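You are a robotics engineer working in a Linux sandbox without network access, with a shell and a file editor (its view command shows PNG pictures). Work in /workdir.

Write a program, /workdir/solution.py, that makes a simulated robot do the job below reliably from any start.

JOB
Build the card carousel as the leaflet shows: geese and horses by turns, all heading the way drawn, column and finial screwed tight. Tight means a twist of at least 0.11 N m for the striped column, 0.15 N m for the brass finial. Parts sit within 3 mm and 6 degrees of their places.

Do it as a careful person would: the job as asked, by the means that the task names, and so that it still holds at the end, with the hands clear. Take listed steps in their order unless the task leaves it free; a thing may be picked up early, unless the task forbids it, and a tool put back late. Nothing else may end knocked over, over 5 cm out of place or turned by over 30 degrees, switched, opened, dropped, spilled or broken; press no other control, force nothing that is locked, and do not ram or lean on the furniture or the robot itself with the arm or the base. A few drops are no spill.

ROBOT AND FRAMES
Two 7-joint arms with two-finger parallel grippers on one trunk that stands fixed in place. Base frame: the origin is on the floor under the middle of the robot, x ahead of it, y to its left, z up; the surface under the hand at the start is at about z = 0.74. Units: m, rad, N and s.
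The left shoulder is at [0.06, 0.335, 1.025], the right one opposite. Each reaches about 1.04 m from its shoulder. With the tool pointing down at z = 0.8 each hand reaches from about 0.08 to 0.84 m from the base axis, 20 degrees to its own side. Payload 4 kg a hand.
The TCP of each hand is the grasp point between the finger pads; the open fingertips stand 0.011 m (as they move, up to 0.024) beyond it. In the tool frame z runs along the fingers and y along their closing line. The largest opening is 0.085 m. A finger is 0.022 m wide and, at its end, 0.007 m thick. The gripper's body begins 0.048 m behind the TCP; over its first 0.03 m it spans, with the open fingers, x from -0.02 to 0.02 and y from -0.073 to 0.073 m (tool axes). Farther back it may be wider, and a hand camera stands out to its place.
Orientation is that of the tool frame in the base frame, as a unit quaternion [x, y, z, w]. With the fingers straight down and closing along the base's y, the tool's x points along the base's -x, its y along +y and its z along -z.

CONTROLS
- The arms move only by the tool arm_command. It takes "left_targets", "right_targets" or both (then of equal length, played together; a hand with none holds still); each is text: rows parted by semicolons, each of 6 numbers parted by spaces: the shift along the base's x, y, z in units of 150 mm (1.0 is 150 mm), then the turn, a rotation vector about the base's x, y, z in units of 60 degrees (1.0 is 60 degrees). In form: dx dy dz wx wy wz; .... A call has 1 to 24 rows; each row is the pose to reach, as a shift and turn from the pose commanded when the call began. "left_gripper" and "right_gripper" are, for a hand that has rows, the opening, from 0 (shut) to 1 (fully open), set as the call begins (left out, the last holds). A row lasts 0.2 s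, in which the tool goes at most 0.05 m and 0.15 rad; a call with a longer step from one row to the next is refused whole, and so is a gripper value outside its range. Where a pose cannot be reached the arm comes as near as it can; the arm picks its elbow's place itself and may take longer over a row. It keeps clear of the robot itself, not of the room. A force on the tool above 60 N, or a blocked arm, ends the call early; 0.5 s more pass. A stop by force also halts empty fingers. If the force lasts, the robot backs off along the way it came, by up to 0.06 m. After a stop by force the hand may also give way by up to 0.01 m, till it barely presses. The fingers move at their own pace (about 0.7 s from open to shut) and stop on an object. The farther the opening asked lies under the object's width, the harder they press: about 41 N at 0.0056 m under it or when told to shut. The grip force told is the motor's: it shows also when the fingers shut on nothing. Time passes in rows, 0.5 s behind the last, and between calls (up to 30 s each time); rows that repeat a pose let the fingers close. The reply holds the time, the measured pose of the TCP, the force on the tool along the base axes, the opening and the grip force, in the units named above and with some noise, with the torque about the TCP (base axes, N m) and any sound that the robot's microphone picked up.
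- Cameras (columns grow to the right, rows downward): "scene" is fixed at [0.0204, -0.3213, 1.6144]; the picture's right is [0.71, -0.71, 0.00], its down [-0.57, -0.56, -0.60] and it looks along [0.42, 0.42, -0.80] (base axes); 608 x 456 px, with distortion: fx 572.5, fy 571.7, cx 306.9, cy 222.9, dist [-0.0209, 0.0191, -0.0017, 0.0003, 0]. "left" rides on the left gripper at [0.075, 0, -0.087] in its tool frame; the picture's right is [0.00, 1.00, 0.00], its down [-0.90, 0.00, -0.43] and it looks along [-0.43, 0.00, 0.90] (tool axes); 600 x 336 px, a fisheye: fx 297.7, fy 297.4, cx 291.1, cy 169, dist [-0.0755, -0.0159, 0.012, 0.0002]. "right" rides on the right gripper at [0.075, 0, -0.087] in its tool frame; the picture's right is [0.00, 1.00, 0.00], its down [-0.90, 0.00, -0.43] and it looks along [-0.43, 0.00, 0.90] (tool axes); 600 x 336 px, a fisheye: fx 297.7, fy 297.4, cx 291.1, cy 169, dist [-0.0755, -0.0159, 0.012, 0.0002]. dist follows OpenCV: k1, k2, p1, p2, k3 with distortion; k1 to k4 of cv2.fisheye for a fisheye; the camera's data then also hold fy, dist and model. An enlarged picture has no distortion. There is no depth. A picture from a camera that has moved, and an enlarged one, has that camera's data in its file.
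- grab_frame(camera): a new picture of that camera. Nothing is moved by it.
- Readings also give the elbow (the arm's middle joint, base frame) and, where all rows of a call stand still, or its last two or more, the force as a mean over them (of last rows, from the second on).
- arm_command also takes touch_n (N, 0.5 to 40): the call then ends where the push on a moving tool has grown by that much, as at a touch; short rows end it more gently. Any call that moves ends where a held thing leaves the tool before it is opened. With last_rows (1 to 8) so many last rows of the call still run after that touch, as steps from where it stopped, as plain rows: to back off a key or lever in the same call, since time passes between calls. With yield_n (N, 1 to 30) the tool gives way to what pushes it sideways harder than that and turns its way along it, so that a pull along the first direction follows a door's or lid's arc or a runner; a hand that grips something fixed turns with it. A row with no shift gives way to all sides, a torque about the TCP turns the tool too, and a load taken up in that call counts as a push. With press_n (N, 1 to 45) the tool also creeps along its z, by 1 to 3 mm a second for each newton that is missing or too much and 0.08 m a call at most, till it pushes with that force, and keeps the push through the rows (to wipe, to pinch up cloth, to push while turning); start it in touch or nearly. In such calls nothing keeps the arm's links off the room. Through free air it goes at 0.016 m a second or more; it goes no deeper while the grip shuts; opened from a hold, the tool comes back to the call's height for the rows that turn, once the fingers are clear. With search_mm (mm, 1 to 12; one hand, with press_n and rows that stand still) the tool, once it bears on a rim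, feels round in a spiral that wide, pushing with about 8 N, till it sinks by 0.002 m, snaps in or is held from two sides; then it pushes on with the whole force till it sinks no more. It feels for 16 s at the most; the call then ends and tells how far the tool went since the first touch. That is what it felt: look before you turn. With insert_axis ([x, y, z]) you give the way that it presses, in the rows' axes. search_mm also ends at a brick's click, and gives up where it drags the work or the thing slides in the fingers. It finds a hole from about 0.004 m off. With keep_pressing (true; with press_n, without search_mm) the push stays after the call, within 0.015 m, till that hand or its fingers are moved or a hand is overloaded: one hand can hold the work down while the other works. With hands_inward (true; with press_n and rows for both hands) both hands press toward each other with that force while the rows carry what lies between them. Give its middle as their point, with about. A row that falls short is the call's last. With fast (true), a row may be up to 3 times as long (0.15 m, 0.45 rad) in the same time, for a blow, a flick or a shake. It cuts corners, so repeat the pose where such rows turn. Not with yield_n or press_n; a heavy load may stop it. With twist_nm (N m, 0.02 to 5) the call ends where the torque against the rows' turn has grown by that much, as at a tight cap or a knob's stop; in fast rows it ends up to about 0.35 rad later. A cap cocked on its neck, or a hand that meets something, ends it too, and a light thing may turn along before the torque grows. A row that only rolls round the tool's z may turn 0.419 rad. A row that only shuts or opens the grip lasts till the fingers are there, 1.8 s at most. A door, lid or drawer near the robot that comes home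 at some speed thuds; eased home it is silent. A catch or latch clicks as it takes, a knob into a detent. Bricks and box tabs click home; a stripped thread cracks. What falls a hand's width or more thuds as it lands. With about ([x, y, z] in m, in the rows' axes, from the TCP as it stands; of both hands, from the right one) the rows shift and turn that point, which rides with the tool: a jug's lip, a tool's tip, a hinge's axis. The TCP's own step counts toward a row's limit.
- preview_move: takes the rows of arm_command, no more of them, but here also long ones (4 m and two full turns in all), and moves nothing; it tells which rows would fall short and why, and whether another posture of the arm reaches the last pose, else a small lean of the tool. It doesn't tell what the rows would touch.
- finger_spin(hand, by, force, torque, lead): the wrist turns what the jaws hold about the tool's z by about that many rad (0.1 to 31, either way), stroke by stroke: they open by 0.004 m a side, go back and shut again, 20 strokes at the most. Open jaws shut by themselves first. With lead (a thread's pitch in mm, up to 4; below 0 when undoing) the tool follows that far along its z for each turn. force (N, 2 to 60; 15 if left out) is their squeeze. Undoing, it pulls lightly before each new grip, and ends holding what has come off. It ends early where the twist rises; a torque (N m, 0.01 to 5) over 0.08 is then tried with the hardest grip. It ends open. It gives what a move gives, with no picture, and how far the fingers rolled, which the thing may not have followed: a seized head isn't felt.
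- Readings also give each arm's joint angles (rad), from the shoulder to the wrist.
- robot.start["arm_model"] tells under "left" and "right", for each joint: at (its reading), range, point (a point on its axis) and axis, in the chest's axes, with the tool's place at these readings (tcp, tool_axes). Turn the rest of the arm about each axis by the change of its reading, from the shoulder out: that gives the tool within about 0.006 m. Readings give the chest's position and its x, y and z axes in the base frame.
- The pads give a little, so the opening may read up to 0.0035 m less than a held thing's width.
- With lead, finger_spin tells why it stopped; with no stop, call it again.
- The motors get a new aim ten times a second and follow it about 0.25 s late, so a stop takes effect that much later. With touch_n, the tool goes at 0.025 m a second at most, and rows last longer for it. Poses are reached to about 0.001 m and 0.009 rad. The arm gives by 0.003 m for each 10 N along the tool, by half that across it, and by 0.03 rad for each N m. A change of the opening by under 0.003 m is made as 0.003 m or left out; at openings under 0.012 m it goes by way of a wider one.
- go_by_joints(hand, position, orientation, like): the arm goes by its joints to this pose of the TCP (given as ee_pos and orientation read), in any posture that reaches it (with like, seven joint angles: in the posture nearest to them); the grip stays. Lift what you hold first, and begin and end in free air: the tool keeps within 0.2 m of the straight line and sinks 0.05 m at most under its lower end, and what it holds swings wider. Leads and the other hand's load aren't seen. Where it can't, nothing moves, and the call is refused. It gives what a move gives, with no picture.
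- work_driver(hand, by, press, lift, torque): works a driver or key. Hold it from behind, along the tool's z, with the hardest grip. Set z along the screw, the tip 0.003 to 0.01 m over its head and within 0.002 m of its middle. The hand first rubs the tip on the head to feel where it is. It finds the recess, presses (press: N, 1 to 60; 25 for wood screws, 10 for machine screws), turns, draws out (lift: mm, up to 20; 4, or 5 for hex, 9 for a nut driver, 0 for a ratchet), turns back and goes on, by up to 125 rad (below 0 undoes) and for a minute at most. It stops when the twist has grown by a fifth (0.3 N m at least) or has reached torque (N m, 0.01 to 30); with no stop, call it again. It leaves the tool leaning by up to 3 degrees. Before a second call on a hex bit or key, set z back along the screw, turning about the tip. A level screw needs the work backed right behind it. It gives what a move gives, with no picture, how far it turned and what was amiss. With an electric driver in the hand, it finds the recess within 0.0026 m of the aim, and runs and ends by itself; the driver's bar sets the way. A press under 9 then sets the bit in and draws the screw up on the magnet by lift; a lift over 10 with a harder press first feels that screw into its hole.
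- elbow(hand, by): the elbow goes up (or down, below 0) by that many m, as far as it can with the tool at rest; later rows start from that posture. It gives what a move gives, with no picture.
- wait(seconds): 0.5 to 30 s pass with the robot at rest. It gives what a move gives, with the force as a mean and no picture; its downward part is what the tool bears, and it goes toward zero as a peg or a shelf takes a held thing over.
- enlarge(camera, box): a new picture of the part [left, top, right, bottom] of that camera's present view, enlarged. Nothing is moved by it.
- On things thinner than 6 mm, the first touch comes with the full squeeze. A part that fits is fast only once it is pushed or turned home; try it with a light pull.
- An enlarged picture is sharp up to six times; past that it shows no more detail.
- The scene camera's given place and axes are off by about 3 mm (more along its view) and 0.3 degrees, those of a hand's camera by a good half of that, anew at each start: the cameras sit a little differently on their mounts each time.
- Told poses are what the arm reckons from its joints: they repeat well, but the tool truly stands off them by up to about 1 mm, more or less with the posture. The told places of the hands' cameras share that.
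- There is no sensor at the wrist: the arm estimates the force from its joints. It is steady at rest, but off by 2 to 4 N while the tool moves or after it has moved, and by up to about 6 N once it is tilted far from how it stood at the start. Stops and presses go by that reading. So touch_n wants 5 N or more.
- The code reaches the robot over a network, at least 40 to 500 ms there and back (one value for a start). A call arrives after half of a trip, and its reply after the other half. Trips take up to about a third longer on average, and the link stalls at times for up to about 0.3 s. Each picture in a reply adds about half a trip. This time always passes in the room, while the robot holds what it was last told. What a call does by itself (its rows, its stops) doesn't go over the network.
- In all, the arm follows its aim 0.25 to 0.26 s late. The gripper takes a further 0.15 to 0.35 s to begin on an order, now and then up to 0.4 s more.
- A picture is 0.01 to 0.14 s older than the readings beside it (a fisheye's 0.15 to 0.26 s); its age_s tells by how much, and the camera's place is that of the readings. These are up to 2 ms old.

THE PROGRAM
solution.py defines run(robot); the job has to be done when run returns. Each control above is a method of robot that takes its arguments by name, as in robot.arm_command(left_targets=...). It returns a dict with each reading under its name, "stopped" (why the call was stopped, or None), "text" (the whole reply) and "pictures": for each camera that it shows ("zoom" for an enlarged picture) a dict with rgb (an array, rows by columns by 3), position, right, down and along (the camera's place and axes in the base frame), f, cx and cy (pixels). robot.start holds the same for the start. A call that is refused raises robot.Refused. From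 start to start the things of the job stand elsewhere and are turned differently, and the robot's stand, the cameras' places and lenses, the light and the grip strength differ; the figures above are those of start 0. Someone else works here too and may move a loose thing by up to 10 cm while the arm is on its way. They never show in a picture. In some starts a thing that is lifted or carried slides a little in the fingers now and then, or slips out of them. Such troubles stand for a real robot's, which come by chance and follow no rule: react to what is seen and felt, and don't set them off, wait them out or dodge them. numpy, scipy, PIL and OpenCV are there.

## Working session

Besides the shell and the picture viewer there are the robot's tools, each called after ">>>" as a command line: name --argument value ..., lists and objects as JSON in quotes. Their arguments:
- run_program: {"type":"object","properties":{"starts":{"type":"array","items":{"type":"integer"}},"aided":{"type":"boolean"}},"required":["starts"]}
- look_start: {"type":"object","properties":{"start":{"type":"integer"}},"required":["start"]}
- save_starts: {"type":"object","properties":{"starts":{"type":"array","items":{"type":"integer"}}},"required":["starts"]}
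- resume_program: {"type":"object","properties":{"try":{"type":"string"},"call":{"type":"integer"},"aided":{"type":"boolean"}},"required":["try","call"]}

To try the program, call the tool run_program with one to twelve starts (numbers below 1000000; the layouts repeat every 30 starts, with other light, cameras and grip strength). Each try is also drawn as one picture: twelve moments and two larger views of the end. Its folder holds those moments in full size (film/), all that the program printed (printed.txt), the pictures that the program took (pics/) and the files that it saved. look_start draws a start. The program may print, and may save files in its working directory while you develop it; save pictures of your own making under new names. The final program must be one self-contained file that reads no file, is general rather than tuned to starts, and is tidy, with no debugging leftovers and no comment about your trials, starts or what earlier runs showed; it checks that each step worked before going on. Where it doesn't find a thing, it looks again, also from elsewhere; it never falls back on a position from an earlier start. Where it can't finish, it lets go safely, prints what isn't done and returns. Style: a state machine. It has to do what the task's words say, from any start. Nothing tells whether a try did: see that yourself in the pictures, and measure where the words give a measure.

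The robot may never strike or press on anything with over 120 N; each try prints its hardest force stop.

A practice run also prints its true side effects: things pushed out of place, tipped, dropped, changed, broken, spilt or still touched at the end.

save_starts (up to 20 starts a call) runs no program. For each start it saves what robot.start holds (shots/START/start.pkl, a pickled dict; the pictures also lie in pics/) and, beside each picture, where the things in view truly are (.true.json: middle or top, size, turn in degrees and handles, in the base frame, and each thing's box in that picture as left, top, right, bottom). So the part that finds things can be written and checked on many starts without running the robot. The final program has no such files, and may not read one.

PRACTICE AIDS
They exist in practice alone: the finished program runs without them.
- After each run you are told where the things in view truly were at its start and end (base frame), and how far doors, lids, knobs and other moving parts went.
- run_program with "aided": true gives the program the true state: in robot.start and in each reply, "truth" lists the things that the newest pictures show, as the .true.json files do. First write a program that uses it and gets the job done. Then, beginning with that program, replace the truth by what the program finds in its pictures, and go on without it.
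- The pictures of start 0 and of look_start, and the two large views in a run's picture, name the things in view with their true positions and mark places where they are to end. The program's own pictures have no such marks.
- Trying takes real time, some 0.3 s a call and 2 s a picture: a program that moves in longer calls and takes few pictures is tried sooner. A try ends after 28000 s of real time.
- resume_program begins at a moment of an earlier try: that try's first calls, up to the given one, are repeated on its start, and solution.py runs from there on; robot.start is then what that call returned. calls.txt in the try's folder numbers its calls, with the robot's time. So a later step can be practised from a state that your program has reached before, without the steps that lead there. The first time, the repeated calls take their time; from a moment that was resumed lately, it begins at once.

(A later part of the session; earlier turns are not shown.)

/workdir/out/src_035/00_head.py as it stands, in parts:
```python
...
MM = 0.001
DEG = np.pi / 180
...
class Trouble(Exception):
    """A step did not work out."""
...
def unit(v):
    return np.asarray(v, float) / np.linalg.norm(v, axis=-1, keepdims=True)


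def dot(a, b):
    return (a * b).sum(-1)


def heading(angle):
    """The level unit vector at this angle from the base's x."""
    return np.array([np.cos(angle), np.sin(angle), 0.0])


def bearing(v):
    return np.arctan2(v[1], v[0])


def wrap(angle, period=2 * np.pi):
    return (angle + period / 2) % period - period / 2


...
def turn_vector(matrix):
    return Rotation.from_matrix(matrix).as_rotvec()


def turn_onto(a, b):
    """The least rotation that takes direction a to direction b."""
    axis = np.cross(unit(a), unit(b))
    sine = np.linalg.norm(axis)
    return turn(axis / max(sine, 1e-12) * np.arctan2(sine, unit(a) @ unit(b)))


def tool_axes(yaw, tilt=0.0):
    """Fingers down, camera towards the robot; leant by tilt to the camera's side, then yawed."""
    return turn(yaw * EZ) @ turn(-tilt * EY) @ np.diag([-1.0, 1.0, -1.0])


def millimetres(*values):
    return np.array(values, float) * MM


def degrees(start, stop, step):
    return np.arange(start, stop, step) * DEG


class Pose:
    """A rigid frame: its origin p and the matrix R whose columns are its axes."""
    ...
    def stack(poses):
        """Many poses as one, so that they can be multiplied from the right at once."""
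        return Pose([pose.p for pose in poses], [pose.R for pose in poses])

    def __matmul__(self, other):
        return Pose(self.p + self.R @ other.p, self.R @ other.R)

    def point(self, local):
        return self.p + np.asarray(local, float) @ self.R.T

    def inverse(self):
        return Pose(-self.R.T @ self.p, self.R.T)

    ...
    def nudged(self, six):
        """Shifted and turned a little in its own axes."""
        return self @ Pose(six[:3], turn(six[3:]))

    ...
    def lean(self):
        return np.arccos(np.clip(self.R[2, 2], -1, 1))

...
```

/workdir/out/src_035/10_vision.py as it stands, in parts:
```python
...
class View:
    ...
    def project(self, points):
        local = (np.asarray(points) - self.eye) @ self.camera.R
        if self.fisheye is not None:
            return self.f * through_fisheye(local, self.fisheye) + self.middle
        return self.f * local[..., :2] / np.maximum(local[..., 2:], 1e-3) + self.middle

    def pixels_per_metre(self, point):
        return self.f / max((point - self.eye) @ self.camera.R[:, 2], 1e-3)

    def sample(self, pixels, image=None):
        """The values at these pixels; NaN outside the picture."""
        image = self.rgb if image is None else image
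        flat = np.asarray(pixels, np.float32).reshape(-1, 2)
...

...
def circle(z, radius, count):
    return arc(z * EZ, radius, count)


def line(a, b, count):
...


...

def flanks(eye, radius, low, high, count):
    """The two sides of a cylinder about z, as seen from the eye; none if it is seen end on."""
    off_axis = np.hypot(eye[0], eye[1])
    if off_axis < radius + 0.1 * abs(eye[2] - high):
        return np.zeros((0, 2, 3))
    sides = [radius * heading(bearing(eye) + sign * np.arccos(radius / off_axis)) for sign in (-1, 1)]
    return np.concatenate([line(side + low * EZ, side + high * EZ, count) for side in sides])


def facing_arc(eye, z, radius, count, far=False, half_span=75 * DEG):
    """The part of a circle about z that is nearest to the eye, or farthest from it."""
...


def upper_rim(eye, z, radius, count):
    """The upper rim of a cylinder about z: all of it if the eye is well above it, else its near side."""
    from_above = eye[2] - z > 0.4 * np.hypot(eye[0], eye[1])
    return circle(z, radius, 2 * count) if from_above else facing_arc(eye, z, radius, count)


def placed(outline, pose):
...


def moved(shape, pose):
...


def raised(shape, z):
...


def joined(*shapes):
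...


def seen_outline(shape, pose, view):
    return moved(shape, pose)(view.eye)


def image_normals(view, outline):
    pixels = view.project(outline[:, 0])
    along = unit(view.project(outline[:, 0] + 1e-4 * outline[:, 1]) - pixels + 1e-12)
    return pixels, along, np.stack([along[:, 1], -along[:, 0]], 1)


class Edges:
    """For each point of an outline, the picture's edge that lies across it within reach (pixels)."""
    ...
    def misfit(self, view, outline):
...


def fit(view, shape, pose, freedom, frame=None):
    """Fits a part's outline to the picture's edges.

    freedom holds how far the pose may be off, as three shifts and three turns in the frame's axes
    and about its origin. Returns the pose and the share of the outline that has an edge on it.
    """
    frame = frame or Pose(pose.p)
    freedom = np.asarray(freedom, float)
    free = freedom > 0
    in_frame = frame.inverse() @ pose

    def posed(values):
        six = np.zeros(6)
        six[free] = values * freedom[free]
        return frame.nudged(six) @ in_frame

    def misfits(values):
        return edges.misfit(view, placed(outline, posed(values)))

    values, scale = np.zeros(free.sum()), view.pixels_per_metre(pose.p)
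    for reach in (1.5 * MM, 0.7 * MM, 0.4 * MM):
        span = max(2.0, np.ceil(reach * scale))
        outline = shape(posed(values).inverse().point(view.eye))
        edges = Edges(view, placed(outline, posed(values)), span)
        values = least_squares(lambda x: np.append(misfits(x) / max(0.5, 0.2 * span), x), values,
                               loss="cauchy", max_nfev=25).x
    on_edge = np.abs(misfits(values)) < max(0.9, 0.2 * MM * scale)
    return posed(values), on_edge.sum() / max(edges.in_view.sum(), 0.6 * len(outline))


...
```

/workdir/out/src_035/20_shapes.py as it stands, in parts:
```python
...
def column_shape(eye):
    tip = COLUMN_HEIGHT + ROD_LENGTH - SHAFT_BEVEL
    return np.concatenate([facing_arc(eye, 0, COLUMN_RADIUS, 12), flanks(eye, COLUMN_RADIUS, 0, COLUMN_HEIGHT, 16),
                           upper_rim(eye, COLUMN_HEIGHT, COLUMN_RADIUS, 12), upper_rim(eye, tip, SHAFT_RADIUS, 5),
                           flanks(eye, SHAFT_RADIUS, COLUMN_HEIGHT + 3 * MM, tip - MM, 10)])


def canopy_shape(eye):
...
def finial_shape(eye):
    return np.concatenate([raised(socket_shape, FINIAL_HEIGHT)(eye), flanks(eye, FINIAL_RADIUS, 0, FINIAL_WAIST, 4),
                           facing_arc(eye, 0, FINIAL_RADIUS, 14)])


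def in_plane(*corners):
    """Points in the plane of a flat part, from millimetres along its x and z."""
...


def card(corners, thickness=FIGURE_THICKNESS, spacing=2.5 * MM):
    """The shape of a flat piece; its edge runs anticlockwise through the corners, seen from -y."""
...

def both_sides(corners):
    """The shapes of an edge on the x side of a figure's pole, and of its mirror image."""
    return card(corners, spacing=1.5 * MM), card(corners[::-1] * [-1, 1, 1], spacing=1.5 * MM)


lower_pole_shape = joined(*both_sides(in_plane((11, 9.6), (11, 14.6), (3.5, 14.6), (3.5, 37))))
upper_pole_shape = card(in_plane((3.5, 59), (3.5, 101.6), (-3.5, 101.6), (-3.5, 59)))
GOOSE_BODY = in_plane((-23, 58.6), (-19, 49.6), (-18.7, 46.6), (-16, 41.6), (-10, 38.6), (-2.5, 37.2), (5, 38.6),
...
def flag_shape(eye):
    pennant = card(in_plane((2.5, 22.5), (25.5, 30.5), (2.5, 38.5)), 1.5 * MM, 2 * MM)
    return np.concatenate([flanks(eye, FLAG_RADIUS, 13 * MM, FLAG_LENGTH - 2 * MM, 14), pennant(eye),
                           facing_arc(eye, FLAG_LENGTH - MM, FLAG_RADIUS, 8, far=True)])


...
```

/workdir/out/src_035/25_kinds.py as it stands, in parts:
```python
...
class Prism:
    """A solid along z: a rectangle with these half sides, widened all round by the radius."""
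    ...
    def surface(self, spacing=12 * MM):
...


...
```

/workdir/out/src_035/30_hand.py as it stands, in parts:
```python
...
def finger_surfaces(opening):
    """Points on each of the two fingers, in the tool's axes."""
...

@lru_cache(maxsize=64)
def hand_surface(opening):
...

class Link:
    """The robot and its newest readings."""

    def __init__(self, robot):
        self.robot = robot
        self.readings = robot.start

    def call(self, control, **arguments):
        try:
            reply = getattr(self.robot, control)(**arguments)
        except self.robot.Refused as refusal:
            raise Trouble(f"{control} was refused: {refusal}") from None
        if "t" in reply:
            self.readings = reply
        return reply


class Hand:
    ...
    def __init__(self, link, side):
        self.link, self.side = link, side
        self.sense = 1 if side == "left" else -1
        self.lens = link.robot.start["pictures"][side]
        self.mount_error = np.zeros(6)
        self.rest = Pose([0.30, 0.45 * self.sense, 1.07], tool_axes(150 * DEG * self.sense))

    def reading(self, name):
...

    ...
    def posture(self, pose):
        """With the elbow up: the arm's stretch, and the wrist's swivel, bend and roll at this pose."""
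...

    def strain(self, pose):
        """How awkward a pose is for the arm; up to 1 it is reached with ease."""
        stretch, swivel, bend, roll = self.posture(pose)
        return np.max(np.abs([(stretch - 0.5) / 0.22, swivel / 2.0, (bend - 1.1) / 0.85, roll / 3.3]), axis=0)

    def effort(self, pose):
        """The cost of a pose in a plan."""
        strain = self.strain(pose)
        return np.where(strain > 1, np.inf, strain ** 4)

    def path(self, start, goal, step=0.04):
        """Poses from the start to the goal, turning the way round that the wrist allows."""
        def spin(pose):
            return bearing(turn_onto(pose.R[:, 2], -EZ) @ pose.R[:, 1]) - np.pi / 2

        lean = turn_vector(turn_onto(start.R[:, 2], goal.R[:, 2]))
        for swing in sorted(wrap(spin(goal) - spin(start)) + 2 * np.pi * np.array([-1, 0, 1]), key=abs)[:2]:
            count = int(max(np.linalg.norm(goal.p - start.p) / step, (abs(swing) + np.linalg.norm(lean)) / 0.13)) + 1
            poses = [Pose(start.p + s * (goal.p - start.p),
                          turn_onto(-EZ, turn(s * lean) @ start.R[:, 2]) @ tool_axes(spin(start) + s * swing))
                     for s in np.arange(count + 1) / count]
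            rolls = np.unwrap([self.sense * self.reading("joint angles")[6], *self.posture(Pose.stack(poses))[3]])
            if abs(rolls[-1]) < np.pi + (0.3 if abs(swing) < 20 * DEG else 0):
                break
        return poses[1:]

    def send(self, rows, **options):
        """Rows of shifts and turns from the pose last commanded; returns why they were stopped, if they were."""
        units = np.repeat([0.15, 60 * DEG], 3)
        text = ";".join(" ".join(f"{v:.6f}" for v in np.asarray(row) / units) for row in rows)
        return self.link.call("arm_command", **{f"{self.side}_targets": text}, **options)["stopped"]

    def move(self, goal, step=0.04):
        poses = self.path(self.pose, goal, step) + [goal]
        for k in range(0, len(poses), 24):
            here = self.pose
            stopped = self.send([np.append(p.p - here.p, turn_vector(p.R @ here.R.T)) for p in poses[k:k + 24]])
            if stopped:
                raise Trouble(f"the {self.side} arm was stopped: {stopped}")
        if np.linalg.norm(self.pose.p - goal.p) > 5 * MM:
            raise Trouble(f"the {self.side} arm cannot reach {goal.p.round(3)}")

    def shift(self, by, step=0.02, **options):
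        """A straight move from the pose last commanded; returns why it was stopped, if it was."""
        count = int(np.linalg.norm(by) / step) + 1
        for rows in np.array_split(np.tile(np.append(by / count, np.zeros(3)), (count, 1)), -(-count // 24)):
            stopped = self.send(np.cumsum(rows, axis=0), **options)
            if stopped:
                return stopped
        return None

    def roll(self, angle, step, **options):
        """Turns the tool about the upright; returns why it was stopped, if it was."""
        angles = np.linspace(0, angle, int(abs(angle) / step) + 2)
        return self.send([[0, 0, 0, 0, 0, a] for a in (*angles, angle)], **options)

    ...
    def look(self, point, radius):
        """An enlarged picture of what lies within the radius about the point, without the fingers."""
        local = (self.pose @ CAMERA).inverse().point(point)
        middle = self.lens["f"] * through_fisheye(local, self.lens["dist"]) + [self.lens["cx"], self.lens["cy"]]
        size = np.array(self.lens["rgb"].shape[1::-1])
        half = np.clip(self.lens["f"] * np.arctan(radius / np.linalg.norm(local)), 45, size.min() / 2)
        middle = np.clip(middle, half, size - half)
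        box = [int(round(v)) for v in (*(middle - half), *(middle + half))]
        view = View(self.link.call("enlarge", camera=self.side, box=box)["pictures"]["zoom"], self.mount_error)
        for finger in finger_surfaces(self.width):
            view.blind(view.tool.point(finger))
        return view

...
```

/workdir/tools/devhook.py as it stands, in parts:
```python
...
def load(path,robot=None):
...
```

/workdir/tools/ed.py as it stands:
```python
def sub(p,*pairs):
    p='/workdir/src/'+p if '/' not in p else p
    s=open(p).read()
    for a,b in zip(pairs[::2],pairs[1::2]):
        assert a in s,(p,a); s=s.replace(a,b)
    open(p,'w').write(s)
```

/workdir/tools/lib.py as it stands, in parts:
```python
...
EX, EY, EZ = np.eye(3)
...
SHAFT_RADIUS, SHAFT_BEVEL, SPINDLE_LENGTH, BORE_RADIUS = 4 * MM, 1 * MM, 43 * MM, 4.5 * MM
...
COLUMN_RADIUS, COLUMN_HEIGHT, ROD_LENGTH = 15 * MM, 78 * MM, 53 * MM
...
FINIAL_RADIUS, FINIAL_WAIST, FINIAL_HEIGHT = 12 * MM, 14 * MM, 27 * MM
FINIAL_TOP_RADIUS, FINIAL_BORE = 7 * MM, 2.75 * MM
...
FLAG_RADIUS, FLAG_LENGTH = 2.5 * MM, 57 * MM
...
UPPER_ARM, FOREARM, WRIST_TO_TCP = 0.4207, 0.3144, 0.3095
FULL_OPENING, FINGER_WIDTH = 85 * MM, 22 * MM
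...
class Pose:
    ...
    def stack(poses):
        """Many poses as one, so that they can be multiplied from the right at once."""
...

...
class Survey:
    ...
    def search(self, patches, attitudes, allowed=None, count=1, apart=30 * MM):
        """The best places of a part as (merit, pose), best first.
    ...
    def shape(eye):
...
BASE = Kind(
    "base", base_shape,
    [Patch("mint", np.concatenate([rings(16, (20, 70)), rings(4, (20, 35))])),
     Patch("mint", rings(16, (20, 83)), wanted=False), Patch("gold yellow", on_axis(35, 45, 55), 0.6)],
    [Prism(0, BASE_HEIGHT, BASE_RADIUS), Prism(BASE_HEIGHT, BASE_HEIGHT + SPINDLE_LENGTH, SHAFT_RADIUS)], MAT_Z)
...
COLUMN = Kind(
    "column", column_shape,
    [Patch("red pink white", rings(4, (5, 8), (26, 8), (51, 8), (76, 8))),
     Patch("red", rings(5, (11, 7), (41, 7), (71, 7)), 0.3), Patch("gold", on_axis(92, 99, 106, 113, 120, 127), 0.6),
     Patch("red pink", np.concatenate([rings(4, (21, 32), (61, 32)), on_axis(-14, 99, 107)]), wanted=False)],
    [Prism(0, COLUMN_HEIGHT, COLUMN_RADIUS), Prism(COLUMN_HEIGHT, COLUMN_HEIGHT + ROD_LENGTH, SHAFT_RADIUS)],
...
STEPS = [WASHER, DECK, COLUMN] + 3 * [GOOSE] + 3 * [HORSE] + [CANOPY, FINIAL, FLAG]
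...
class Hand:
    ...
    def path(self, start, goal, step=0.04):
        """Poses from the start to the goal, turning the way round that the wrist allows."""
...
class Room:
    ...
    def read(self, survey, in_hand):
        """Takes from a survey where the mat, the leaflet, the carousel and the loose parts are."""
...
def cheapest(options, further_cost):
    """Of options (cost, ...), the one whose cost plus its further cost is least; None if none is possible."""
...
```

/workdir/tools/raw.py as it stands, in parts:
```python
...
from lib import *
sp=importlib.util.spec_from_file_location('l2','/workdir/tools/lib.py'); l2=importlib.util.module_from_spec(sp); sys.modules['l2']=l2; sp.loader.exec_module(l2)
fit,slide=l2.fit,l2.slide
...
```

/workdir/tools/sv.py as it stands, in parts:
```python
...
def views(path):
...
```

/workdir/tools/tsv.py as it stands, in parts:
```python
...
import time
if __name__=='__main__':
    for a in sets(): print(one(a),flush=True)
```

```bash
cd /workdir
python3 - <<'E'
import sys; sys.path.insert(0,'tools')
from ed import sub
sub('00_head.py','''        return Pose([pose.p for pose in poses], [pose.R for pose in poses])
''','''        return Pose([pose.p for pose in poses], [pose.R for pose in poses])

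    def __getitem__(self, index):
        return Pose(self.p[index], self.R[index])
''','''def tool_axes(''','''def turns(vectors):
    return Rotation.from_rotvec(vectors).as_matrix()


def turn_between(a, b):
    return np.arccos(np.clip(((a.R * b.R).sum((-1, -2)) - 1) / 2, -1, 1))


def tool_axes(''')
s=open('src/10_vision.py').read()
s=s[:s.index('def fit(')]+'''def fit(views, shape, pose, freedom, frame):
    """Fits a part's outline to the edges close by.

    freedom holds how far the pose may be off, as three shifts and three turns in the frame's axes
    and about its origin. Returns the pose and the share of the outline that has an edge on it.
    """
    free = freedom > 0
    in_frame = frame.inverse() @ pose

    def posed(values):
        six = np.zeros(6)
        six[free] = values * freedom[free]
        return frame.nudged(six) @ in_frame

    def misfits(values):
        return np.concatenate([e.misfit(v, placed(o, posed(values))) for v, o, e in zip(views, outlines, edges)])

    values, scale = np.zeros(free.sum()), np.mean([view.pixels_per_metre(pose.p) for view in views])
    for reach in (1.5 * MM, 0.7 * MM, 0.4 * MM):
        span = max(2.0, np.ceil(reach * scale))
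        outlines = [shape(posed(values).inverse().point(view.eye)) for view in views]
        edges = [Edges(view, placed(outline, posed(values)), span) for view, outline in zip(views, outlines)]
        values = least_squares(lambda x: np.append(misfits(x) / max(0.5, 0.2 * span), x), values,
                               loss="cauchy", max_nfev=25).x
    on_edge = np.abs(misfits(values)) < max(0.9, 0.2 * MM * scale)
    return posed(values), on_edge.sum() / sum(max(e.in_view.sum(), 0.6 * len(e.in_view)) for e in edges)


class Slopes:
    """A picture's changes of colour, blurred over a length at some point."""

    def __init__(self, view, point, length):
        self.view = view
        blur = max(1.0, length * view.pixels_per_metre(point))
        smooth = cv2.GaussianBlur(np.sqrt(np.nan_to_num(view.rgb) + 8), (0, 0), blur)
        hidden = cv2.dilate(np.isnan(view.rgb[..., :1]).astype(np.uint8), np.ones((2 * int(blur) + 1,) * 2))
        smooth[hidden > 0] = np.nan
        self.across, self.down = (cv2.Sobel(smooth, cv2.CV_32F, dx, 1 - dx) * blur / 8 for dx in (1, 0))

    def along(self, outline, poses):
        """How well the outline lies on edges at each of the stacked poses, from 0 to 1."""
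        points = poses.p[:, None] + outline[:, 0] @ poses.R.transpose(0, 2, 1)
        pixels = self.view.project(points)
        ahead = unit(self.view.project(points + 1e-4 * outline[:, 1] @ poses.R.transpose(0, 2, 1)) - pixels + 1e-12)
        slope = (self.view.sample(pixels, self.across) * ahead[..., 1:]
                 - self.view.sample(pixels, self.down) * ahead[..., :1])
        strength = np.nan_to_num(np.sqrt(dot(slope, slope)), nan=0.05)
        return (strength / (strength + 0.3)).mean(1)


def find(views, shape, guess, spans, frame=None, blank=None):
    """Finds a part by its outline; returns its pose and the share of the outline that has an edge on it.

    spans holds how far the guess may be off, as three shifts and three turns in the axes of the frame
    (or of the guess) and about its origin. blank is a further outline, on which no edges should lie.
    A swarm of poses is sifted on ever sharper pictures, and the best of them is fitted.
    """
    frame, spans = frame or guess, np.asarray(spans, float)
    in_frame, random = frame.inverse() @ guess, np.random.default_rng(0)
    size = np.linalg.norm(in_frame.point(shape(guess.inverse().point(views[0].eye))[:, 0]), axis=1).max()
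    sweeps = spans * np.repeat([1, 0.6 * size], 3)
    free = np.flatnonzero(spans)
    count = 300 * len(free)
    coarse = min(np.prod(2 * sweeps[free] / count ** (1 / len(free))) ** (1 / len(free)), 4 * MM)
    swarm, best = random.uniform(-1, 1, (count, 6)), guess
    for step in np.geomspace(coarse, min(coarse, 0.4 * MM), 2 * len(free)):
        poses = Pose(frame.point(swarm[:, :3] * spans[:3]), frame.R @ turns(swarm[:, 3:] * spans[3:])) @ in_frame
        scores = np.zeros(count)
        for view in views:
            slopes, eye = Slopes(view, frame.p, step / 2), best.inverse().point(view.eye)
            scores += slopes.along(shape(eye), poses) - (0.4 * slopes.along(blank(eye), poses) if blank else 0)
        fittest = np.argsort(-scores)[:count // 30]
        best, swarm = poses[fittest[0]], np.tile(swarm[fittest], (30, 1))
        steps = random.normal(size=(count, 6)) * step / np.maximum(sweeps, step) * (np.arange(count) >= len(fittest))[:, None]
        swarm = np.clip(swarm + steps * random.uniform(0, 1.5, (count, 1)), -1, 1)
        leaps = np.arange(2 * count // 3, count)
        swarm[leaps, random.choice(free, len(leaps))] = random.uniform(-1, 1, len(leaps))
    return fit(views, shape, best, np.minimum(spans / 2, np.repeat([3 * MM, 3 * DEG], 3)), best @ in_frame.inverse())


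def grid(step, *spans):
    """Shifts on a grid that reaches to either side along each of the spanning vectors."""
    shifts = np.zeros((1, 3))
    for span in spans:
        count = round(np.linalg.norm(span) / step)
        shifts = (shifts[:, None] + np.arange(-count, count + 1)[:, None] * step * unit(span)).reshape(-1, 3)
    return shifts
'''
open('src/10_vision.py','w').write(s)
E
cat > tools/off.py <<'E'
# offline helpers without hooks
import sys,glob,pickle,time,os; sys.path.insert(0,'/workdir/tools'); os.chdir('/workdir')
import lib
from lib import *
np.set_printoptions(precision=1,suppress=True,linewidth=200)
KINDS={k.name:k for k in [BASE]+STEPS}
def thaw(v):
    v.raw=cv2.imdecode(v.raw,1); v.rgb=v.raw.astype(np.float32)
    v.rgb[np.unpackbits(v.nan)[:v.rgb[...,0].size].reshape(v.rgb.shape[:2])>0]=np.nan; return v
def unpack(path):
    v,f,p=pickle.load(open(path,'rb'))[:3]; return ([thaw(x) for x in v] if isinstance(v,list) else thaw(v)),f,p
def overlay(v,shape,*poses):
    im=np.nan_to_num(getattr(v,'raw',v.rgb)).astype(float); im[np.isnan(v.rgb[...,0])]*=[.6,.6,1.5]
    im=(255*(im.clip(0,255)/255)**.75).astype(np.uint8)[...,::-1].copy()
    for pose,c in zip(poses,[(255,0,255),(0,255,255),(255,255,0)]):
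        for u in v.project(seen_outline(shape,pose,v)[:,0]): cv2.circle(im,tuple(int(x) for x in np.round(u*8).clip(-1e5,1e5)),10,c,-1,cv2.LINE_AA,3)
    return im
def sheet(ims,cols,size,path='/workdir/out/a.png'):
    ims=[cv2.resize(i,(size,size*i.shape[0]//i.shape[1]),interpolation=cv2.INTER_AREA) for i in ims]; ims+=[np.zeros_like(ims[0])]*(-len(ims)%cols)
    cv2.imwrite(path,np.vstack([np.hstack(ims[k:k+cols]) for k in range(0,len(ims),cols)]))
E
bash tools/build.sh; cat > /tmp/t5.py <<'E'
import sys; sys.path.insert(0,'/workdir/tools')
from off import *
rng=np.random.default_rng(0); bad=[]
for name in sys.argv[1:]:
    k=KINDS[name]; res=[]; t0=time.time()
    for f in sorted(glob.glob('runs/03[345]_*/f*_%s_measure.pkl'%name))[::2][:24]:
        v,a,p=unpack(f); lying=p.lean>1
        frame=Pose(p.point(k.middle),p.R)
        if lying: spans=np.array([10*MM]*3+[12*DEG,12*DEG,0])
        else: spans=np.array([10*MM,10*MM,0,0,0,(30 if name=='deck' else 20)*DEG if k.period else 0])
        g=frame.nudged(rng.uniform(-.8,.8,6)*spans)
        q,s=find([v],k.shape,g@Pose(-k.middle),spans,g); s0=fit([v],k.shape,p,spans/5,frame)[1]
        e=np.linalg.norm(q.point(k.middle)-frame.p)*1000; r=turn_between(q,p)/DEG if not lying else np.arccos(q.R[:,2]@p.R[:,2])/DEG
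        res.append('%.1f/%.1f/%+.2f'%(e,r,s-s0))
        if s<s0-.05 or e>1.5: bad.append(overlay(v,k.shape,q,p))
    print(name,'%.2fs'%((time.time()-t0)/len(res)),' '.join(res))
if bad: sheet(bad[:8],4,330)
E
python3 /tmp/t5.py column goose horse deck washer flag finial
```

```text
column 0.19s 0.0/0.0/+0.00 0.0/0.0/+0.00 0.0/0.0/+0.00 0.3/0.3/+0.12 0.0/0.0/+0.00 0.0/0.0/+0.00 1.2/1.6/+0.33 0.0/0.0/+0.00 0.0/0.0/+0.01 0.0/0.0/+0.00 0.0/0.0/+0.00 0.0/0.0/+0.00 0.0/0.0/+0.00 1.5/1.8/-0.01 0.1/0.1/+0.00 9.6/9.9/-0.31 0.0/0.0/-0.01 0.0/0.0/+0.00 0.0/0.0/+0.01 0.0/0.0/+0.00 0.0/0.0/+0.00
goose 0.23s 0.0/0.0/+0.01 0.0/0.0/+0.00 0.0/0.0/+0.00 0.0/0.0/+0.02 0.0/0.0/+0.00 0.0/0.0/+0.00 0.0/0.0/+0.01 0.4/0.9/+0.02 0.9/0.0/-0.02 4.7/0.4/-0.04 3.2/1.4/-0.01 0.7/0.0/-0.01 6.0/0.4/+0.00 3.9/0.3/-0.17 8.2/0.4/-0.07 1.5/0.3/-0.03 5.2/0.1/+0.01 0.1/0.0/+0.00 7.9/0.3/+0.02 10.6/0.1/-0.10
horse 0.26s 0.0/0.0/+0.00 0.0/0.0/+0.00 0.0/0.0/-0.00 0.0/0.0/+0.00 0.0/0.0/+0.00 0.0/0.0/+0.00 0.0/0.0/-0.00 0.0/0.0/+0.00
deck 0.24s 0.0/0.0/+0.00 0.0/0.0/+0.00 0.0/0.0/+0.00 0.0/0.0/+0.00 0.0/0.0/+0.00 0.0/0.0/+0.00 0.0/0.0/+0.00 0.0/0.0/+0.00 0.0/0.0/+0.00 0.0/0.0/+0.00 0.0/0.0/+0.00 0.0/0.0/+0.00
washer 0.08s 0.0/0.0/+0.00 0.0/0.0/+0.00 0.0/0.0/+0.00 0.0/0.0/+0.00 0.0/0.0/+0.00 0.0/0.0/+0.00 0.0/0.0/+0.00 0.0/0.0/+0.00 0.0/0.0/+0.00 0.0/0.0/+0.00 0.0/0.0/+0.00 0.0/0.0/+0.00
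flag 0.14s 0.0/0.0/+0.00
finial 0.09s 0.0/0.0/+0.00 0.0/0.0/+0.00
```

```bash
cd /workdir && cat > /tmp/t6.py <<'E'
import sys; sys.path.insert(0,'/workdir/tools')
from off import *
import re
src=open('tools/lib.py').read()
D=[unpack(f) for f in sorted(glob.glob('runs/03[345]_*/f*_column_measure.pkl'))]
D=[(v,p) for v,a,p in D if p.lean>1][::2]
for subs in eval(sys.argv[1]):
    s=src
    for a,b in zip(subs[::2],subs[1::2]): assert a in s,a; s=s.replace(a,b)
    G={'__name__':'lib'}; exec(s,G); k=COLUMN; rng=np.random.default_rng(0); bad=[]; t0=time.time(); n=0
    for i,(v,p) in enumerate(D):
        frame=Pose(p.point(k.middle),p.R); spans=np.array([14*MM]*3+[15*DEG,15*DEG,0])
        p,s0=G['find']([v],k.shape,p,spans/4,frame)
        for r in range(5):
            g=frame.nudged(rng.uniform(-.8,.8,6)*spans); q,s=G['find']([v],k.shape,g@Pose(-k.middle),spans,g); n+=1
            if s<s0-.1: bad.append(i)
    print(subs,'%.2fs'%((time.time()-t0)/n),len(bad),'/',n,bad,flush=True)
E
python3 /tmp/t6.py "[[],['300 * len','900 * len'],['0.4 * MM), 2 * len','0.4 * MM), 4 * len'],['300 * len','600 * len','0.4 * MM), 2 * len','0.4 * MM), 3 * len']]"
```

```text
[] 0.31s 0 / 50 []
['300 * len', '900 * len'] 0.72s 2 / 50 [0, 0]
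['0.4 * MM), 2 * len', '0.4 * MM), 4 * len'] 0.57s 0 / 50 []
['300 * len', '600 * len', '0.4 * MM), 2 * len', '0.4 * MM), 3 * len'] 0.72s 4 / 50 [0, 0, 0, 0]
```

```bash
cd /workdir && cat > /tmp/t7.py <<'E'
import sys; sys.path.insert(0,'/workdir/tools')
from off import *
s=open('tools/lib.py').read().replace('300 * len','600 * len').replace('0.4 * MM), 2 * len','0.4 * MM), 3 * len'); G={'__name__':'lib'}; exec(s,G)
D=[unpack(f) for f in sorted(glob.glob('runs/03[345]_*/f*_column_measure.pkl'))[:8]]
v,p=[(v,p) for v,a,p in D if p.lean>1][0]; k=COLUMN; rng=np.random.default_rng(0); frame=Pose(p.point(k.middle),p.R); spans=np.array([14*MM]*3+[15*DEG,15*DEG,0]); ims=[]
for r in range(2):
    g=frame.nudged(rng.uniform(-.8,.8,6)*spans); q,s=G['find']([v],k.shape,g@Pose(-k.middle),spans,g); print(s,q.p*1000,p.p*1000)
    for b in (2,1,.5,.2): print(b,[Slopes(v,p.p,b*MM).along(k.shape(x.inverse().point(v.eye)),Pose.stack([x])).round(2).tolist() for x in (q,p)])
    ims.append(overlay(v,k.shape,q,p))
sheet(ims,2,600)
E
python3 /tmp/t7.py
```

```text
0.654320987654321 [511.2 137.5 759. ] [507.3 137.5 765.1]
2 [[0.86], [0.86]]
1 [[0.85], [0.84]]
0.5 [[0.81], [0.8]]
0.2 [[0.76], [0.78]]
0.654320987654321 [511.2 137.5 759. ] [507.3 137.5 765.1]
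2 [[0.86], [0.86]]
1 [[0.85], [0.84]]
0.5 [[0.81], [0.8]]
0.2 [[0.76], [0.78]]
```

View /workdir/out/a.png

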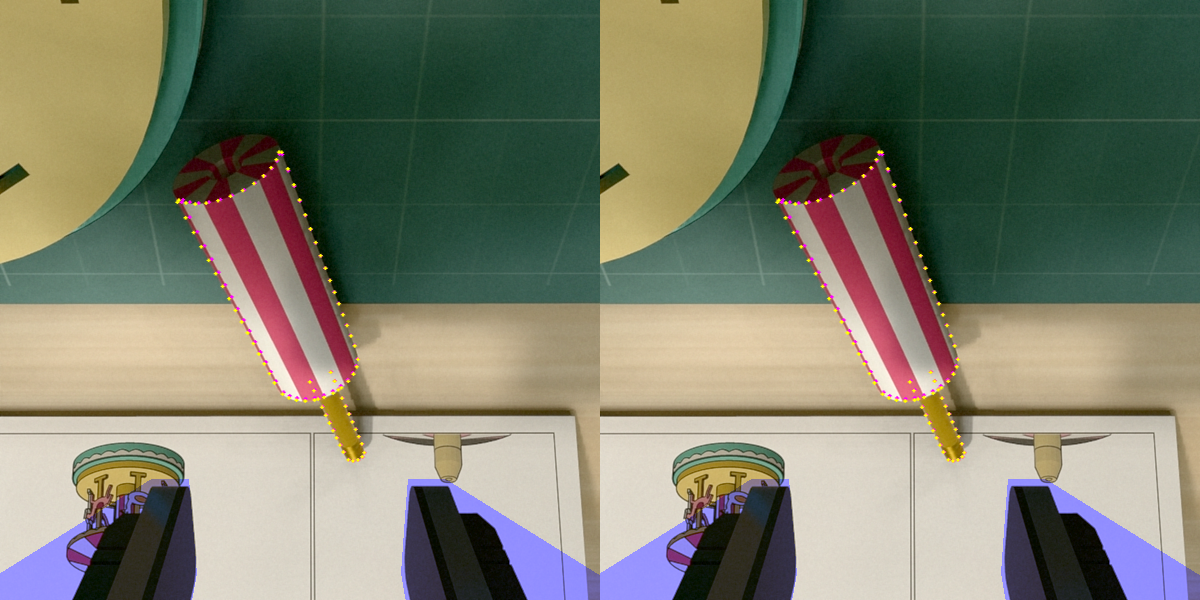

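```bash
cd /workdir && python3 - <<'E'
import sys; sys.path.insert(0,'tools')
from ed import sub
sub('10_vision.py','''def flanks(eye, radius, low, high, count):
    """The two sides of a cylinder about z, as seen from the eye; none if it is seen end on."""
    off_axis = np.hypot(eye[0], eye[1])
    if off_axis < radius + 0.1 * abs(eye[2] - high):
        return np.zeros((0, 2, 3))
    sides = [radius * heading(bearing(eye) + sign * np.arccos(radius / off_axis)) for sign in (-1, 1)]
    return np.concatenate([line(side + low * EZ, side + high * EZ, count) for side in sides])
''','''def flanks(eye, radius, low, high, count, narrowing=0.0):
    """The two sides of a cylinder or cone about z, as seen from the eye; none if it is seen end on."""
    off_axis, at_eye = np.hypot(eye[0], eye[1]), radius - narrowing * (eye[2] - low) / (high - low)
    if off_axis < abs(at_eye) + 0.1 * abs(eye[2] - high):
        return np.zeros((0, 2, 3))
    sides = [heading(bearing(eye) + sign * np.arccos(at_eye / off_axis)) for sign in (-1, 1)]
    return np.concatenate([line(radius * side + low * EZ, (radius - narrowing) * side + high * EZ, count)
                           for side in sides])
''','''def upper_rim(eye, z, radius, count):
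    """The upper rim of a cylinder about z: all of it if the eye is well above it, else its near side."""
    from_above = eye[2] - z > 0.4 * np.hypot(eye[0], eye[1])
    return circle(z, radius, 2 * count) if from_above else facing_arc(eye, z, radius, count)
''','''def steepness(eye, z):
    """The tangent of the angle at which the eye looks down on the point of the axis at this height."""
    return (eye[2] - z) / max(np.hypot(eye[0], eye[1]), MM)


def rim(eye, z, radius, count, side=1):
    """The upper or lower rim of a cylinder about z: all of it if its face is well seen, else its near side."""
    return circle(z, radius, 2 * count) if side * steepness(eye, z) > 0.3 else facing_arc(eye, z, radius, count)
''','''    count = 300 * len(free)
    coarse = min(np.prod(2 * sweeps[free] / count ** (1 / len(free))) ** (1 / len(free)), 4 * MM)
''','''    count = 30 * int(np.clip(np.prod(sweeps[free] / (2.5 * MM)), 10 * len(free), 150))
    coarse = min((np.prod(2 * sweeps[free]) / count) ** (1 / len(free)), 4 * MM)
''','''def image_normals(view, outline):
    pixels = view.project(outline[:, 0])
    along = unit(view.project(outline[:, 0] + 1e-4 * outline[:, 1]) - pixels + 1e-12)
    return pixels, along, np.stack([along[:, 1], -along[:, 0]], 1)
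''','''def image_normals(view, points, directions):
    """Where edges are in the picture, and the directions along them and across them."""
    pixels = view.project(points)
    along = unit(view.project(points + 1e-4 * directions) - pixels + 1e-12)
    return pixels, along, along[..., ::-1] * [1, -1]
''','image_normals(view, outline)\n        steps','image_normals(view, outline[:, 0], outline[:, 1])\n        steps',
'''        points = poses.p[:, None] + outline[:, 0] @ poses.R.transpose(0, 2, 1)
        pixels = self.view.project(points)
        ahead = unit(self.view.project(points + 1e-4 * outline[:, 1] @ poses.R.transpose(0, 2, 1)) - pixels + 1e-12)
        slope = (self.view.sample(pixels, self.across) * ahead[..., 1:]
                 - self.view.sample(pixels, self.down) * ahead[..., :1])
''','''        points, directions = (outline[:, k] @ poses.R.transpose(0, 2, 1) for k in (0, 1))
        pixels, _, normals = image_normals(self.view, poses.p[:, None] + points, directions)
        slope = (self.view.sample(pixels, self.across) * normals[..., :1]
                 + self.view.sample(pixels, self.down) * normals[..., 1:])
''','''            scores += slopes.along(shape(eye), poses) - (0.4 * slopes.along(blank(eye), poses) if blank else 0)
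''','''            scores += slopes.along(shape(eye)[::1 + (step > MM)], poses)
            scores -= 0.4 * slopes.along(blank(eye), poses) if blank else 0
''','''def seen_outline(shape, pose, view):
    return moved(shape, pose)(view.eye)
''','''def seen_outline(shape, pose, view):
    return moved(shape, pose)(view.eye)


def leeway(x=0.0, y=0.0, z=0.0, about=(0, 0, 0)):
    """How far a pose may be off: three shifts in millimetres and three turns in degrees."""
    return np.append(millimetres(x, y, z), np.array(about) * DEG)
''')
sub('20_shapes.py','''    tip = COLUMN_HEIGHT + ROD_LENGTH - SHAFT_BEVEL
    return np.concatenate([facing_arc(eye, 0, COLUMN_RADIUS, 12), flanks(eye, COLUMN_RADIUS, 0, COLUMN_HEIGHT, 16),
                           upper_rim(eye, COLUMN_HEIGHT, COLUMN_RADIUS, 12), upper_rim(eye, tip, SHAFT_RADIUS, 5),
                           flanks(eye, SHAFT_RADIUS, COLUMN_HEIGHT + 3 * MM, tip - MM, 10)])
''','''    tip = COLUMN_HEIGHT + ROD_LENGTH - SHAFT_BEVEL
    hidden = np.clip(-COLUMN_RADIUS * steepness(eye, COLUMN_HEIGHT), 0, 40 * MM)
    return np.concatenate([rim(eye, 0, COLUMN_RADIUS, 12, -1), flanks(eye, COLUMN_RADIUS, 0, COLUMN_HEIGHT, 16),
                           rim(eye, COLUMN_HEIGHT, COLUMN_RADIUS, 12), rim(eye, tip, SHAFT_RADIUS, 6),
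                           flanks(eye, SHAFT_RADIUS, COLUMN_HEIGHT + hidden + 2 * MM, tip - MM, 10)])
''','''    return np.concatenate([raised(socket_shape, FINIAL_HEIGHT)(eye), flanks(eye, FINIAL_RADIUS, 0, FINIAL_WAIST, 4),
                           facing_arc(eye, 0, FINIAL_RADIUS, 14)])
''','''    top_seen = steepness(eye, FINIAL_HEIGHT) > 0.3
    return np.concatenate([rim(eye, 0, FINIAL_RADIUS, 14, -1), flanks(eye, FINIAL_RADIUS, 0, FINIAL_WAIST, 6),
                           flanks(eye, FINIAL_RADIUS, FINIAL_WAIST, FINIAL_HEIGHT, 6, FINIAL_RADIUS - FINIAL_TOP_RADIUS),
                           rim(eye, FINIAL_HEIGHT, FINIAL_TOP_RADIUS, 10),
                           circle(FINIAL_HEIGHT, FINIAL_BORE, 12)[:12 * top_seen]])
''','''facing_arc(eye, FLAG_LENGTH - MM, FLAG_RADIUS, 8, far=True)])''','''facing_arc(eye, FLAG_LENGTH - MM, FLAG_RADIUS, 8, far=eye[2] > FLAG_LENGTH)])''',
'''def both_sides(corners):
    """The shapes of an edge on the x side of a figure's pole, and of its mirror image."""
    return card(corners, spacing=1.5 * MM), card(corners[::-1] * [-1, 1, 1], spacing=1.5 * MM)


lower_pole_shape = joined(*both_sides(in_plane((11, 9.6), (11, 14.6), (3.5, 14.6), (3.5, 37))))
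''','''LOWER_POLE = in_plane((11, 9.6), (11, 14.6), (3.5, 14.6), (3.5, 37))
lower_pole_shape = joined(card(LOWER_POLE, spacing=1.5 * MM), card(LOWER_POLE[::-1] * [-1, 1, 1], spacing=1.5 * MM))
''')

# ---- hand
s=open('src/30_hand.py').read()
a=s.index('@lru_cache'); b=s.index('class Link')
s=s[:a]+'''def hand_solids(opening):
    """A gripper behind its fingers, its camera and its wrist, in the tool's axes."""
    links = [Prism(z, z, half=(15 * MM, shut + (73 * MM - shut) * opening / FULL_OPENING))
             for z, shut in millimetres((-37, 40), (-48, 50), (-62, 62), (-78, 62))]
    return links + [Prism(-78 * MM, -37 * MM, half=millimetres(20, 38)), Prism(-200 * MM, -78 * MM, 45 * MM),
                    Prism(-130 * MM, -78 * MM, half=millimetres(28, 25), x=72 * MM), Prism(-360 * MM, -200 * MM, 60 * MM)]


@lru_cache(maxsize=64)
def hand_surface(opening):
    return np.concatenate([*finger_surfaces(opening),
                           *(solid.surface(np.clip(-solid.high / 8, 8 * MM, 25 * MM)) for solid in hand_solids(opening))])


def lean_and_spin(pose):
    """A tool's axes as its yaw with the fingers down, and the level rotation vector that then leans it."""
    leaning = turn_onto(-EZ, pose.R[:, 2])
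    return turn_vector(leaning), bearing(leaning.T @ pose.R[:, 1]) - np.pi / 2


def thinned(way, step, angle):
    """Of stacked poses close together, those after the first that lie about a step or an angle apart."""
    strides = np.maximum(np.linalg.norm(np.diff(way.p, axis=0), axis=1) / step, turn_between(way[1:], way[:-1]) / angle)
    covered = np.cumsum(strides)
    marks = np.linspace(0, covered[-1], int(covered[-1]) + 2)[1:-1]
    return [way[k + 1] for k in np.searchsorted(covered, marks)] + [way[-1]]


'''+s[b:]
a=s.index('    def strain('); b=s.index('    def shift(')
s=s[:a]+'''    def strain(self, pose):
        """How awkward a pose is for the arm; up to 1 it is likely to be reached."""
        stretch, swivel, bend, roll = self.posture(pose)
        return np.max(np.abs([(stretch - 0.5) / 0.22, swivel / 2.0, (bend - 1.1) / 0.85, roll / 3.3]), axis=0)

    def effort(self, pose):
        """The cost of a pose in a plan; it grows with the strain, and as the wrist nears the trunk."""
        strain, wrist = self.strain(pose), pose.p - WRIST_TO_TCP * pose.R[..., 2]
        off_trunk = np.hypot(np.maximum(wrist[..., 0], 0), np.maximum(self.sense * wrist[..., 1] + 0.05, 0))
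        return np.where(strain > 1, np.inf, strain ** 4 + 15 * np.maximum(0.3 - off_trunk, 0))

    def way(self, start, goal, bow=np.zeros(3), straighten=0.0):
        """Stacked poses from the start to the goal, turning the way round that the wrist allows.

        Midway they lie off the straight line by the bow, and lose that share of their lean.
        """
        share = np.linspace(0, 1, 400)[:, None]
        bulge = np.sin(np.pi * share)
        (lean, spin), (last_lean, last_spin) = lean_and_spin(start), lean_and_spin(goal)
        leans = turns((lean + share * (last_lean - lean)) * (1 - straighten * bulge))
        for swing in sorted(wrap(last_spin - spin) + 2 * np.pi * np.array([-1, 0, 1]), key=abs)[:2]:
            way = Pose(start.p + share * (goal.p - start.p) + bulge * bow,
                       leans @ turns((spin + share * swing) * EZ) @ tool_axes(0))
            rolls = np.unwrap(np.append(self.sense * self.reading("joint angles")[6], self.posture(way)[3]))
            if abs(rolls[-1]) < np.pi + (0.3 if abs(swing) < 20 * DEG else 0):
                break
        return way

    def rows(self, poses):
        """The shifts and turns that lead from the present pose to each of these."""
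        here = self.pose
        return [np.append(pose.p - here.p, turn_vector(pose.R @ here.R.T)) for pose in poses]

    def targets(self, rows):
        units = np.repeat([0.15, 60 * DEG], 3)
        return {f"{self.side}_targets": ";".join(" ".join(f"{v:.6f}" for v in row / units) for row in rows)}

    def can_follow(self, *ways):
        """Asks the robot whether the arm gets along these ways, one after the other."""
        poses = [pose for way in ways for pose in thinned(way, 0.06, 0.25)]
        ends = np.unique(np.linspace(0, len(poses) - 1, 24).round().astype(int))
        reply = self.link.call("preview_move", **self.targets(self.rows([poses[k] for k in ends])))
        return "fall short" not in reply["text"]

    def reaches(self, pose, *onward):
        """Whether the arm gets to this pose, and from there straight to the onward ones."""
        legs = [self.way(a, b) for a, b in zip((pose, *onward), onward)]
        return any(self.can_follow(self.way(self.pose, pose, straighten=share), *legs) for share in (0, 1))

    def send(self, rows, **options):
        """Rows of shifts and turns from the pose last commanded; returns why they were stopped, if they were."""
        reply = self.link.call("arm_command", **self.targets(rows), **options)
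        self.astray = self.astray or "out of reach" in reply["text"]
        return reply["stopped"]

    def follow(self, way, step=0.04):
        poses = thinned(way, step, 0.12) + [way[-1]]
        for k in range(0, len(poses), 24):
            stopped = self.send(self.rows(poses[k:k + 24]))
            if stopped or self.astray:
                raise Trouble(f"the {self.side} arm did not get through: {stopped or 'out of reach'}")

    def move(self, goal):
        self.follow(self.way(self.pose, goal))

    def settle(self):
        """Brings the commanded pose back to where the arm is, after it fell short."""
        if self.astray:
            self.astray = False
            self.link.call("go_by_joints", hand=self.side, position=self.reading("ee_pos").tolist(),
                           orientation=self.reading("orientation").tolist(), like=self.reading("joint angles").tolist())

'''+s[b:]
s=s.replace('''        self.rest = Pose([0.30, 0.45 * self.sense, 1.07], tool_axes(150 * DEG * self.sense))
''','''        self.cast = np.zeros(2)
        self.astray = False  # whether it has fallen short of its commanded pose
        self.rest = Pose([0.38, 0.56 * self.sense, 1.05], tool_axes(170 * DEG * self.sense))
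''')
s=s.replace('''        half = np.clip(self.lens["f"] * np.arctan(radius / np.linalg.norm(local)), 45, size.min() / 2)
        middle = np.clip(middle, half, size - half)
''','''        widest = (0.9 * self.lens["f"] - abs(middle[0] - self.lens["cx"])) / np.sqrt(2)
        half = max(min(self.lens["f"] * np.arctan(radius / np.linalg.norm(local)), size.min() / 2, widest), 45)
        middle = np.clip(middle, half, size - half)
''')
s=s.replace("return self.send([[0, 0, 0, 0, 0, a] for a in (*angles, angle)], **options)","return self.send([np.append(np.zeros(5), a) for a in (*angles, angle)], **options)")
open('src/30_hand.py','w').write(s)
E
cat tools/dry.py
```

```text
# planner feasibility on the true layouts
import sys,time,pickle; sys.path.insert(0,'/workdir/tools')
from lib import *
from tab import truth
import glob
def leaflets():
    L={}
    for s in range(30):
        for t in truth(s):
            if 'leaflet' in t['name']: L[s]=t
    for f in glob.glob('runs/01[56]_*/survey.pkl'):
        for o in pickle.load(open(f,'rb')):
            for t in o['truth']:
                if 'leaflet' in t['name']: L[int(f[-13:-11])%30]=t
    return L
LF=leaflets()
class Robot:
    def __init__(s,n): s.start=pickle.load(open(f'shots/{n}/start.pkl','rb'))
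def put(job,h,pose):
    r=job.link.readings; r[h.side+'_ee_pos']=pose.p; r[h.side+'_orientation']=Rotation.from_matrix(pose.R).as_quat()
    q=list(r[h.side+'_joint angles']); q[6]=h.sense*h.posture(pose)[3]; r[h.side+'_joint angles']=q
def setup(n,flip=0):
    job=Job(Robot(n)); room=job.room; T=truth(n); g=lambda w:[t for t in T if t['name'].split()[-1]==w]
    b=g('base')[0]; yaw=(b['yaw']+90)*DEG
    room.mat=Pose(at_height(b['centre'],MAT_Z)-0.055*heading(yaw)).spun(yaw)
    l=LF.get(n,dict(centre=np.array(b['centre'])+[0.28,0,0],yaw=-90)); ly=(l['yaw']+90)*DEG
    room.leaflet=Pose(at_height(l['centre'],TABLE_Z)-0.0975*heading(ly)).spun(ly)
    room.move_carousel(Pose(at_height(b['centre'],0)))
    for kind in dict.fromkeys(STEPS):
        for part,t in zip(room.loose(kind),g(kind.name)):
            part.pose=Pose(at_height(t['centre'],kind.rests[0])).spun(t['yaw']*DEG)
            if kind is FLAG: part.pose=part.pose@Pose(-0.0115*EX)
            if kind is COLUMN and t['tilt']>45: part.pose=Pose(t['centre']).spun(t['yaw']*DEG+flip*np.pi)@LAID@Pose(-kind.middle)
        if len(g(kind.name))<len(room.loose(kind)): print('missing',kind.name)
    room.holders=[Pose(at_height(p.pose.p,MAT_Z)) for p in room.parts if p.pose and p.kind in (WASHER,GOOSE,HORSE,FLAG)]
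    for h in job.hands: put(job,h,h.rest)
    return job
if __name__=='__main__':
  rng=np.random.default_rng(0)
  for n in map(int,sys.argv[1:]) if sys.argv[1:] else range(60):
    job=setup(n%30,n//30); room,pl=job.room,job.planner; out='%2d'%n; t0=time.time()
    for kind in STEPS:
        c=[p for p in room.loose(kind) if p.pose]
        if not c: continue
        part=min(c,key=lambda p:level_distance(p.pose.p,room.carousel.p)); out+=' |'+kind.name[:3]
        for k in range(4):
            vp=pl.viewpoint(job.hands,part.middle,kind.size,part)
            if not vp: out+=' NOVIEW'
            direct=not part.lying and pl.transfer(job.hands,part,room.seats(kind))
            places=room.seats(kind) if direct else pl.way_stations(job.hands,part)
            plan=direct or pl.transfer(job.hands,part,places)
            if not plan: out+=' NOPLAN'; break
            c,h,grip=plan; put(job,h,part.pose@grip.tool); job.link.readings[h.side+'_width']=grip.width
            place=pl.place(h,part,grip,places)[1]; out+=' %s%.1f'%(h.side[0]+'R'*(kind is COLUMN and grip.width<.01),c)
            if direct:
                ld=Load(h,part,grip,None); s=pl.sighting(ld,(place@grip.tool).R,at_height(room.carousel.p,kind.mouth))
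                if not s: out+=' NOSIGHT'
                else:
                    put(job,h,s[1]); goal=(place@grip.tool).shifted((kind.mouth-kind.seat+HOVER)*EZ)
                    e=max(h.strain(p) for p in pl.route(h,ld,goal))
                    if e>1: out+=' HIGH%.2f'%e
            else: out+='^' if place.lean<1 else '_'
            part.pose=place; put(job,h,(place@grip.tool).shifted(0.06*EZ))
            if direct: part.mounted=True; break
        if kind is DECK: room.carousel=room.carousel.spun(rng.uniform(0,1.05))
    print(out,'%.0fs'%(time.time()-t0),flush=True)
```

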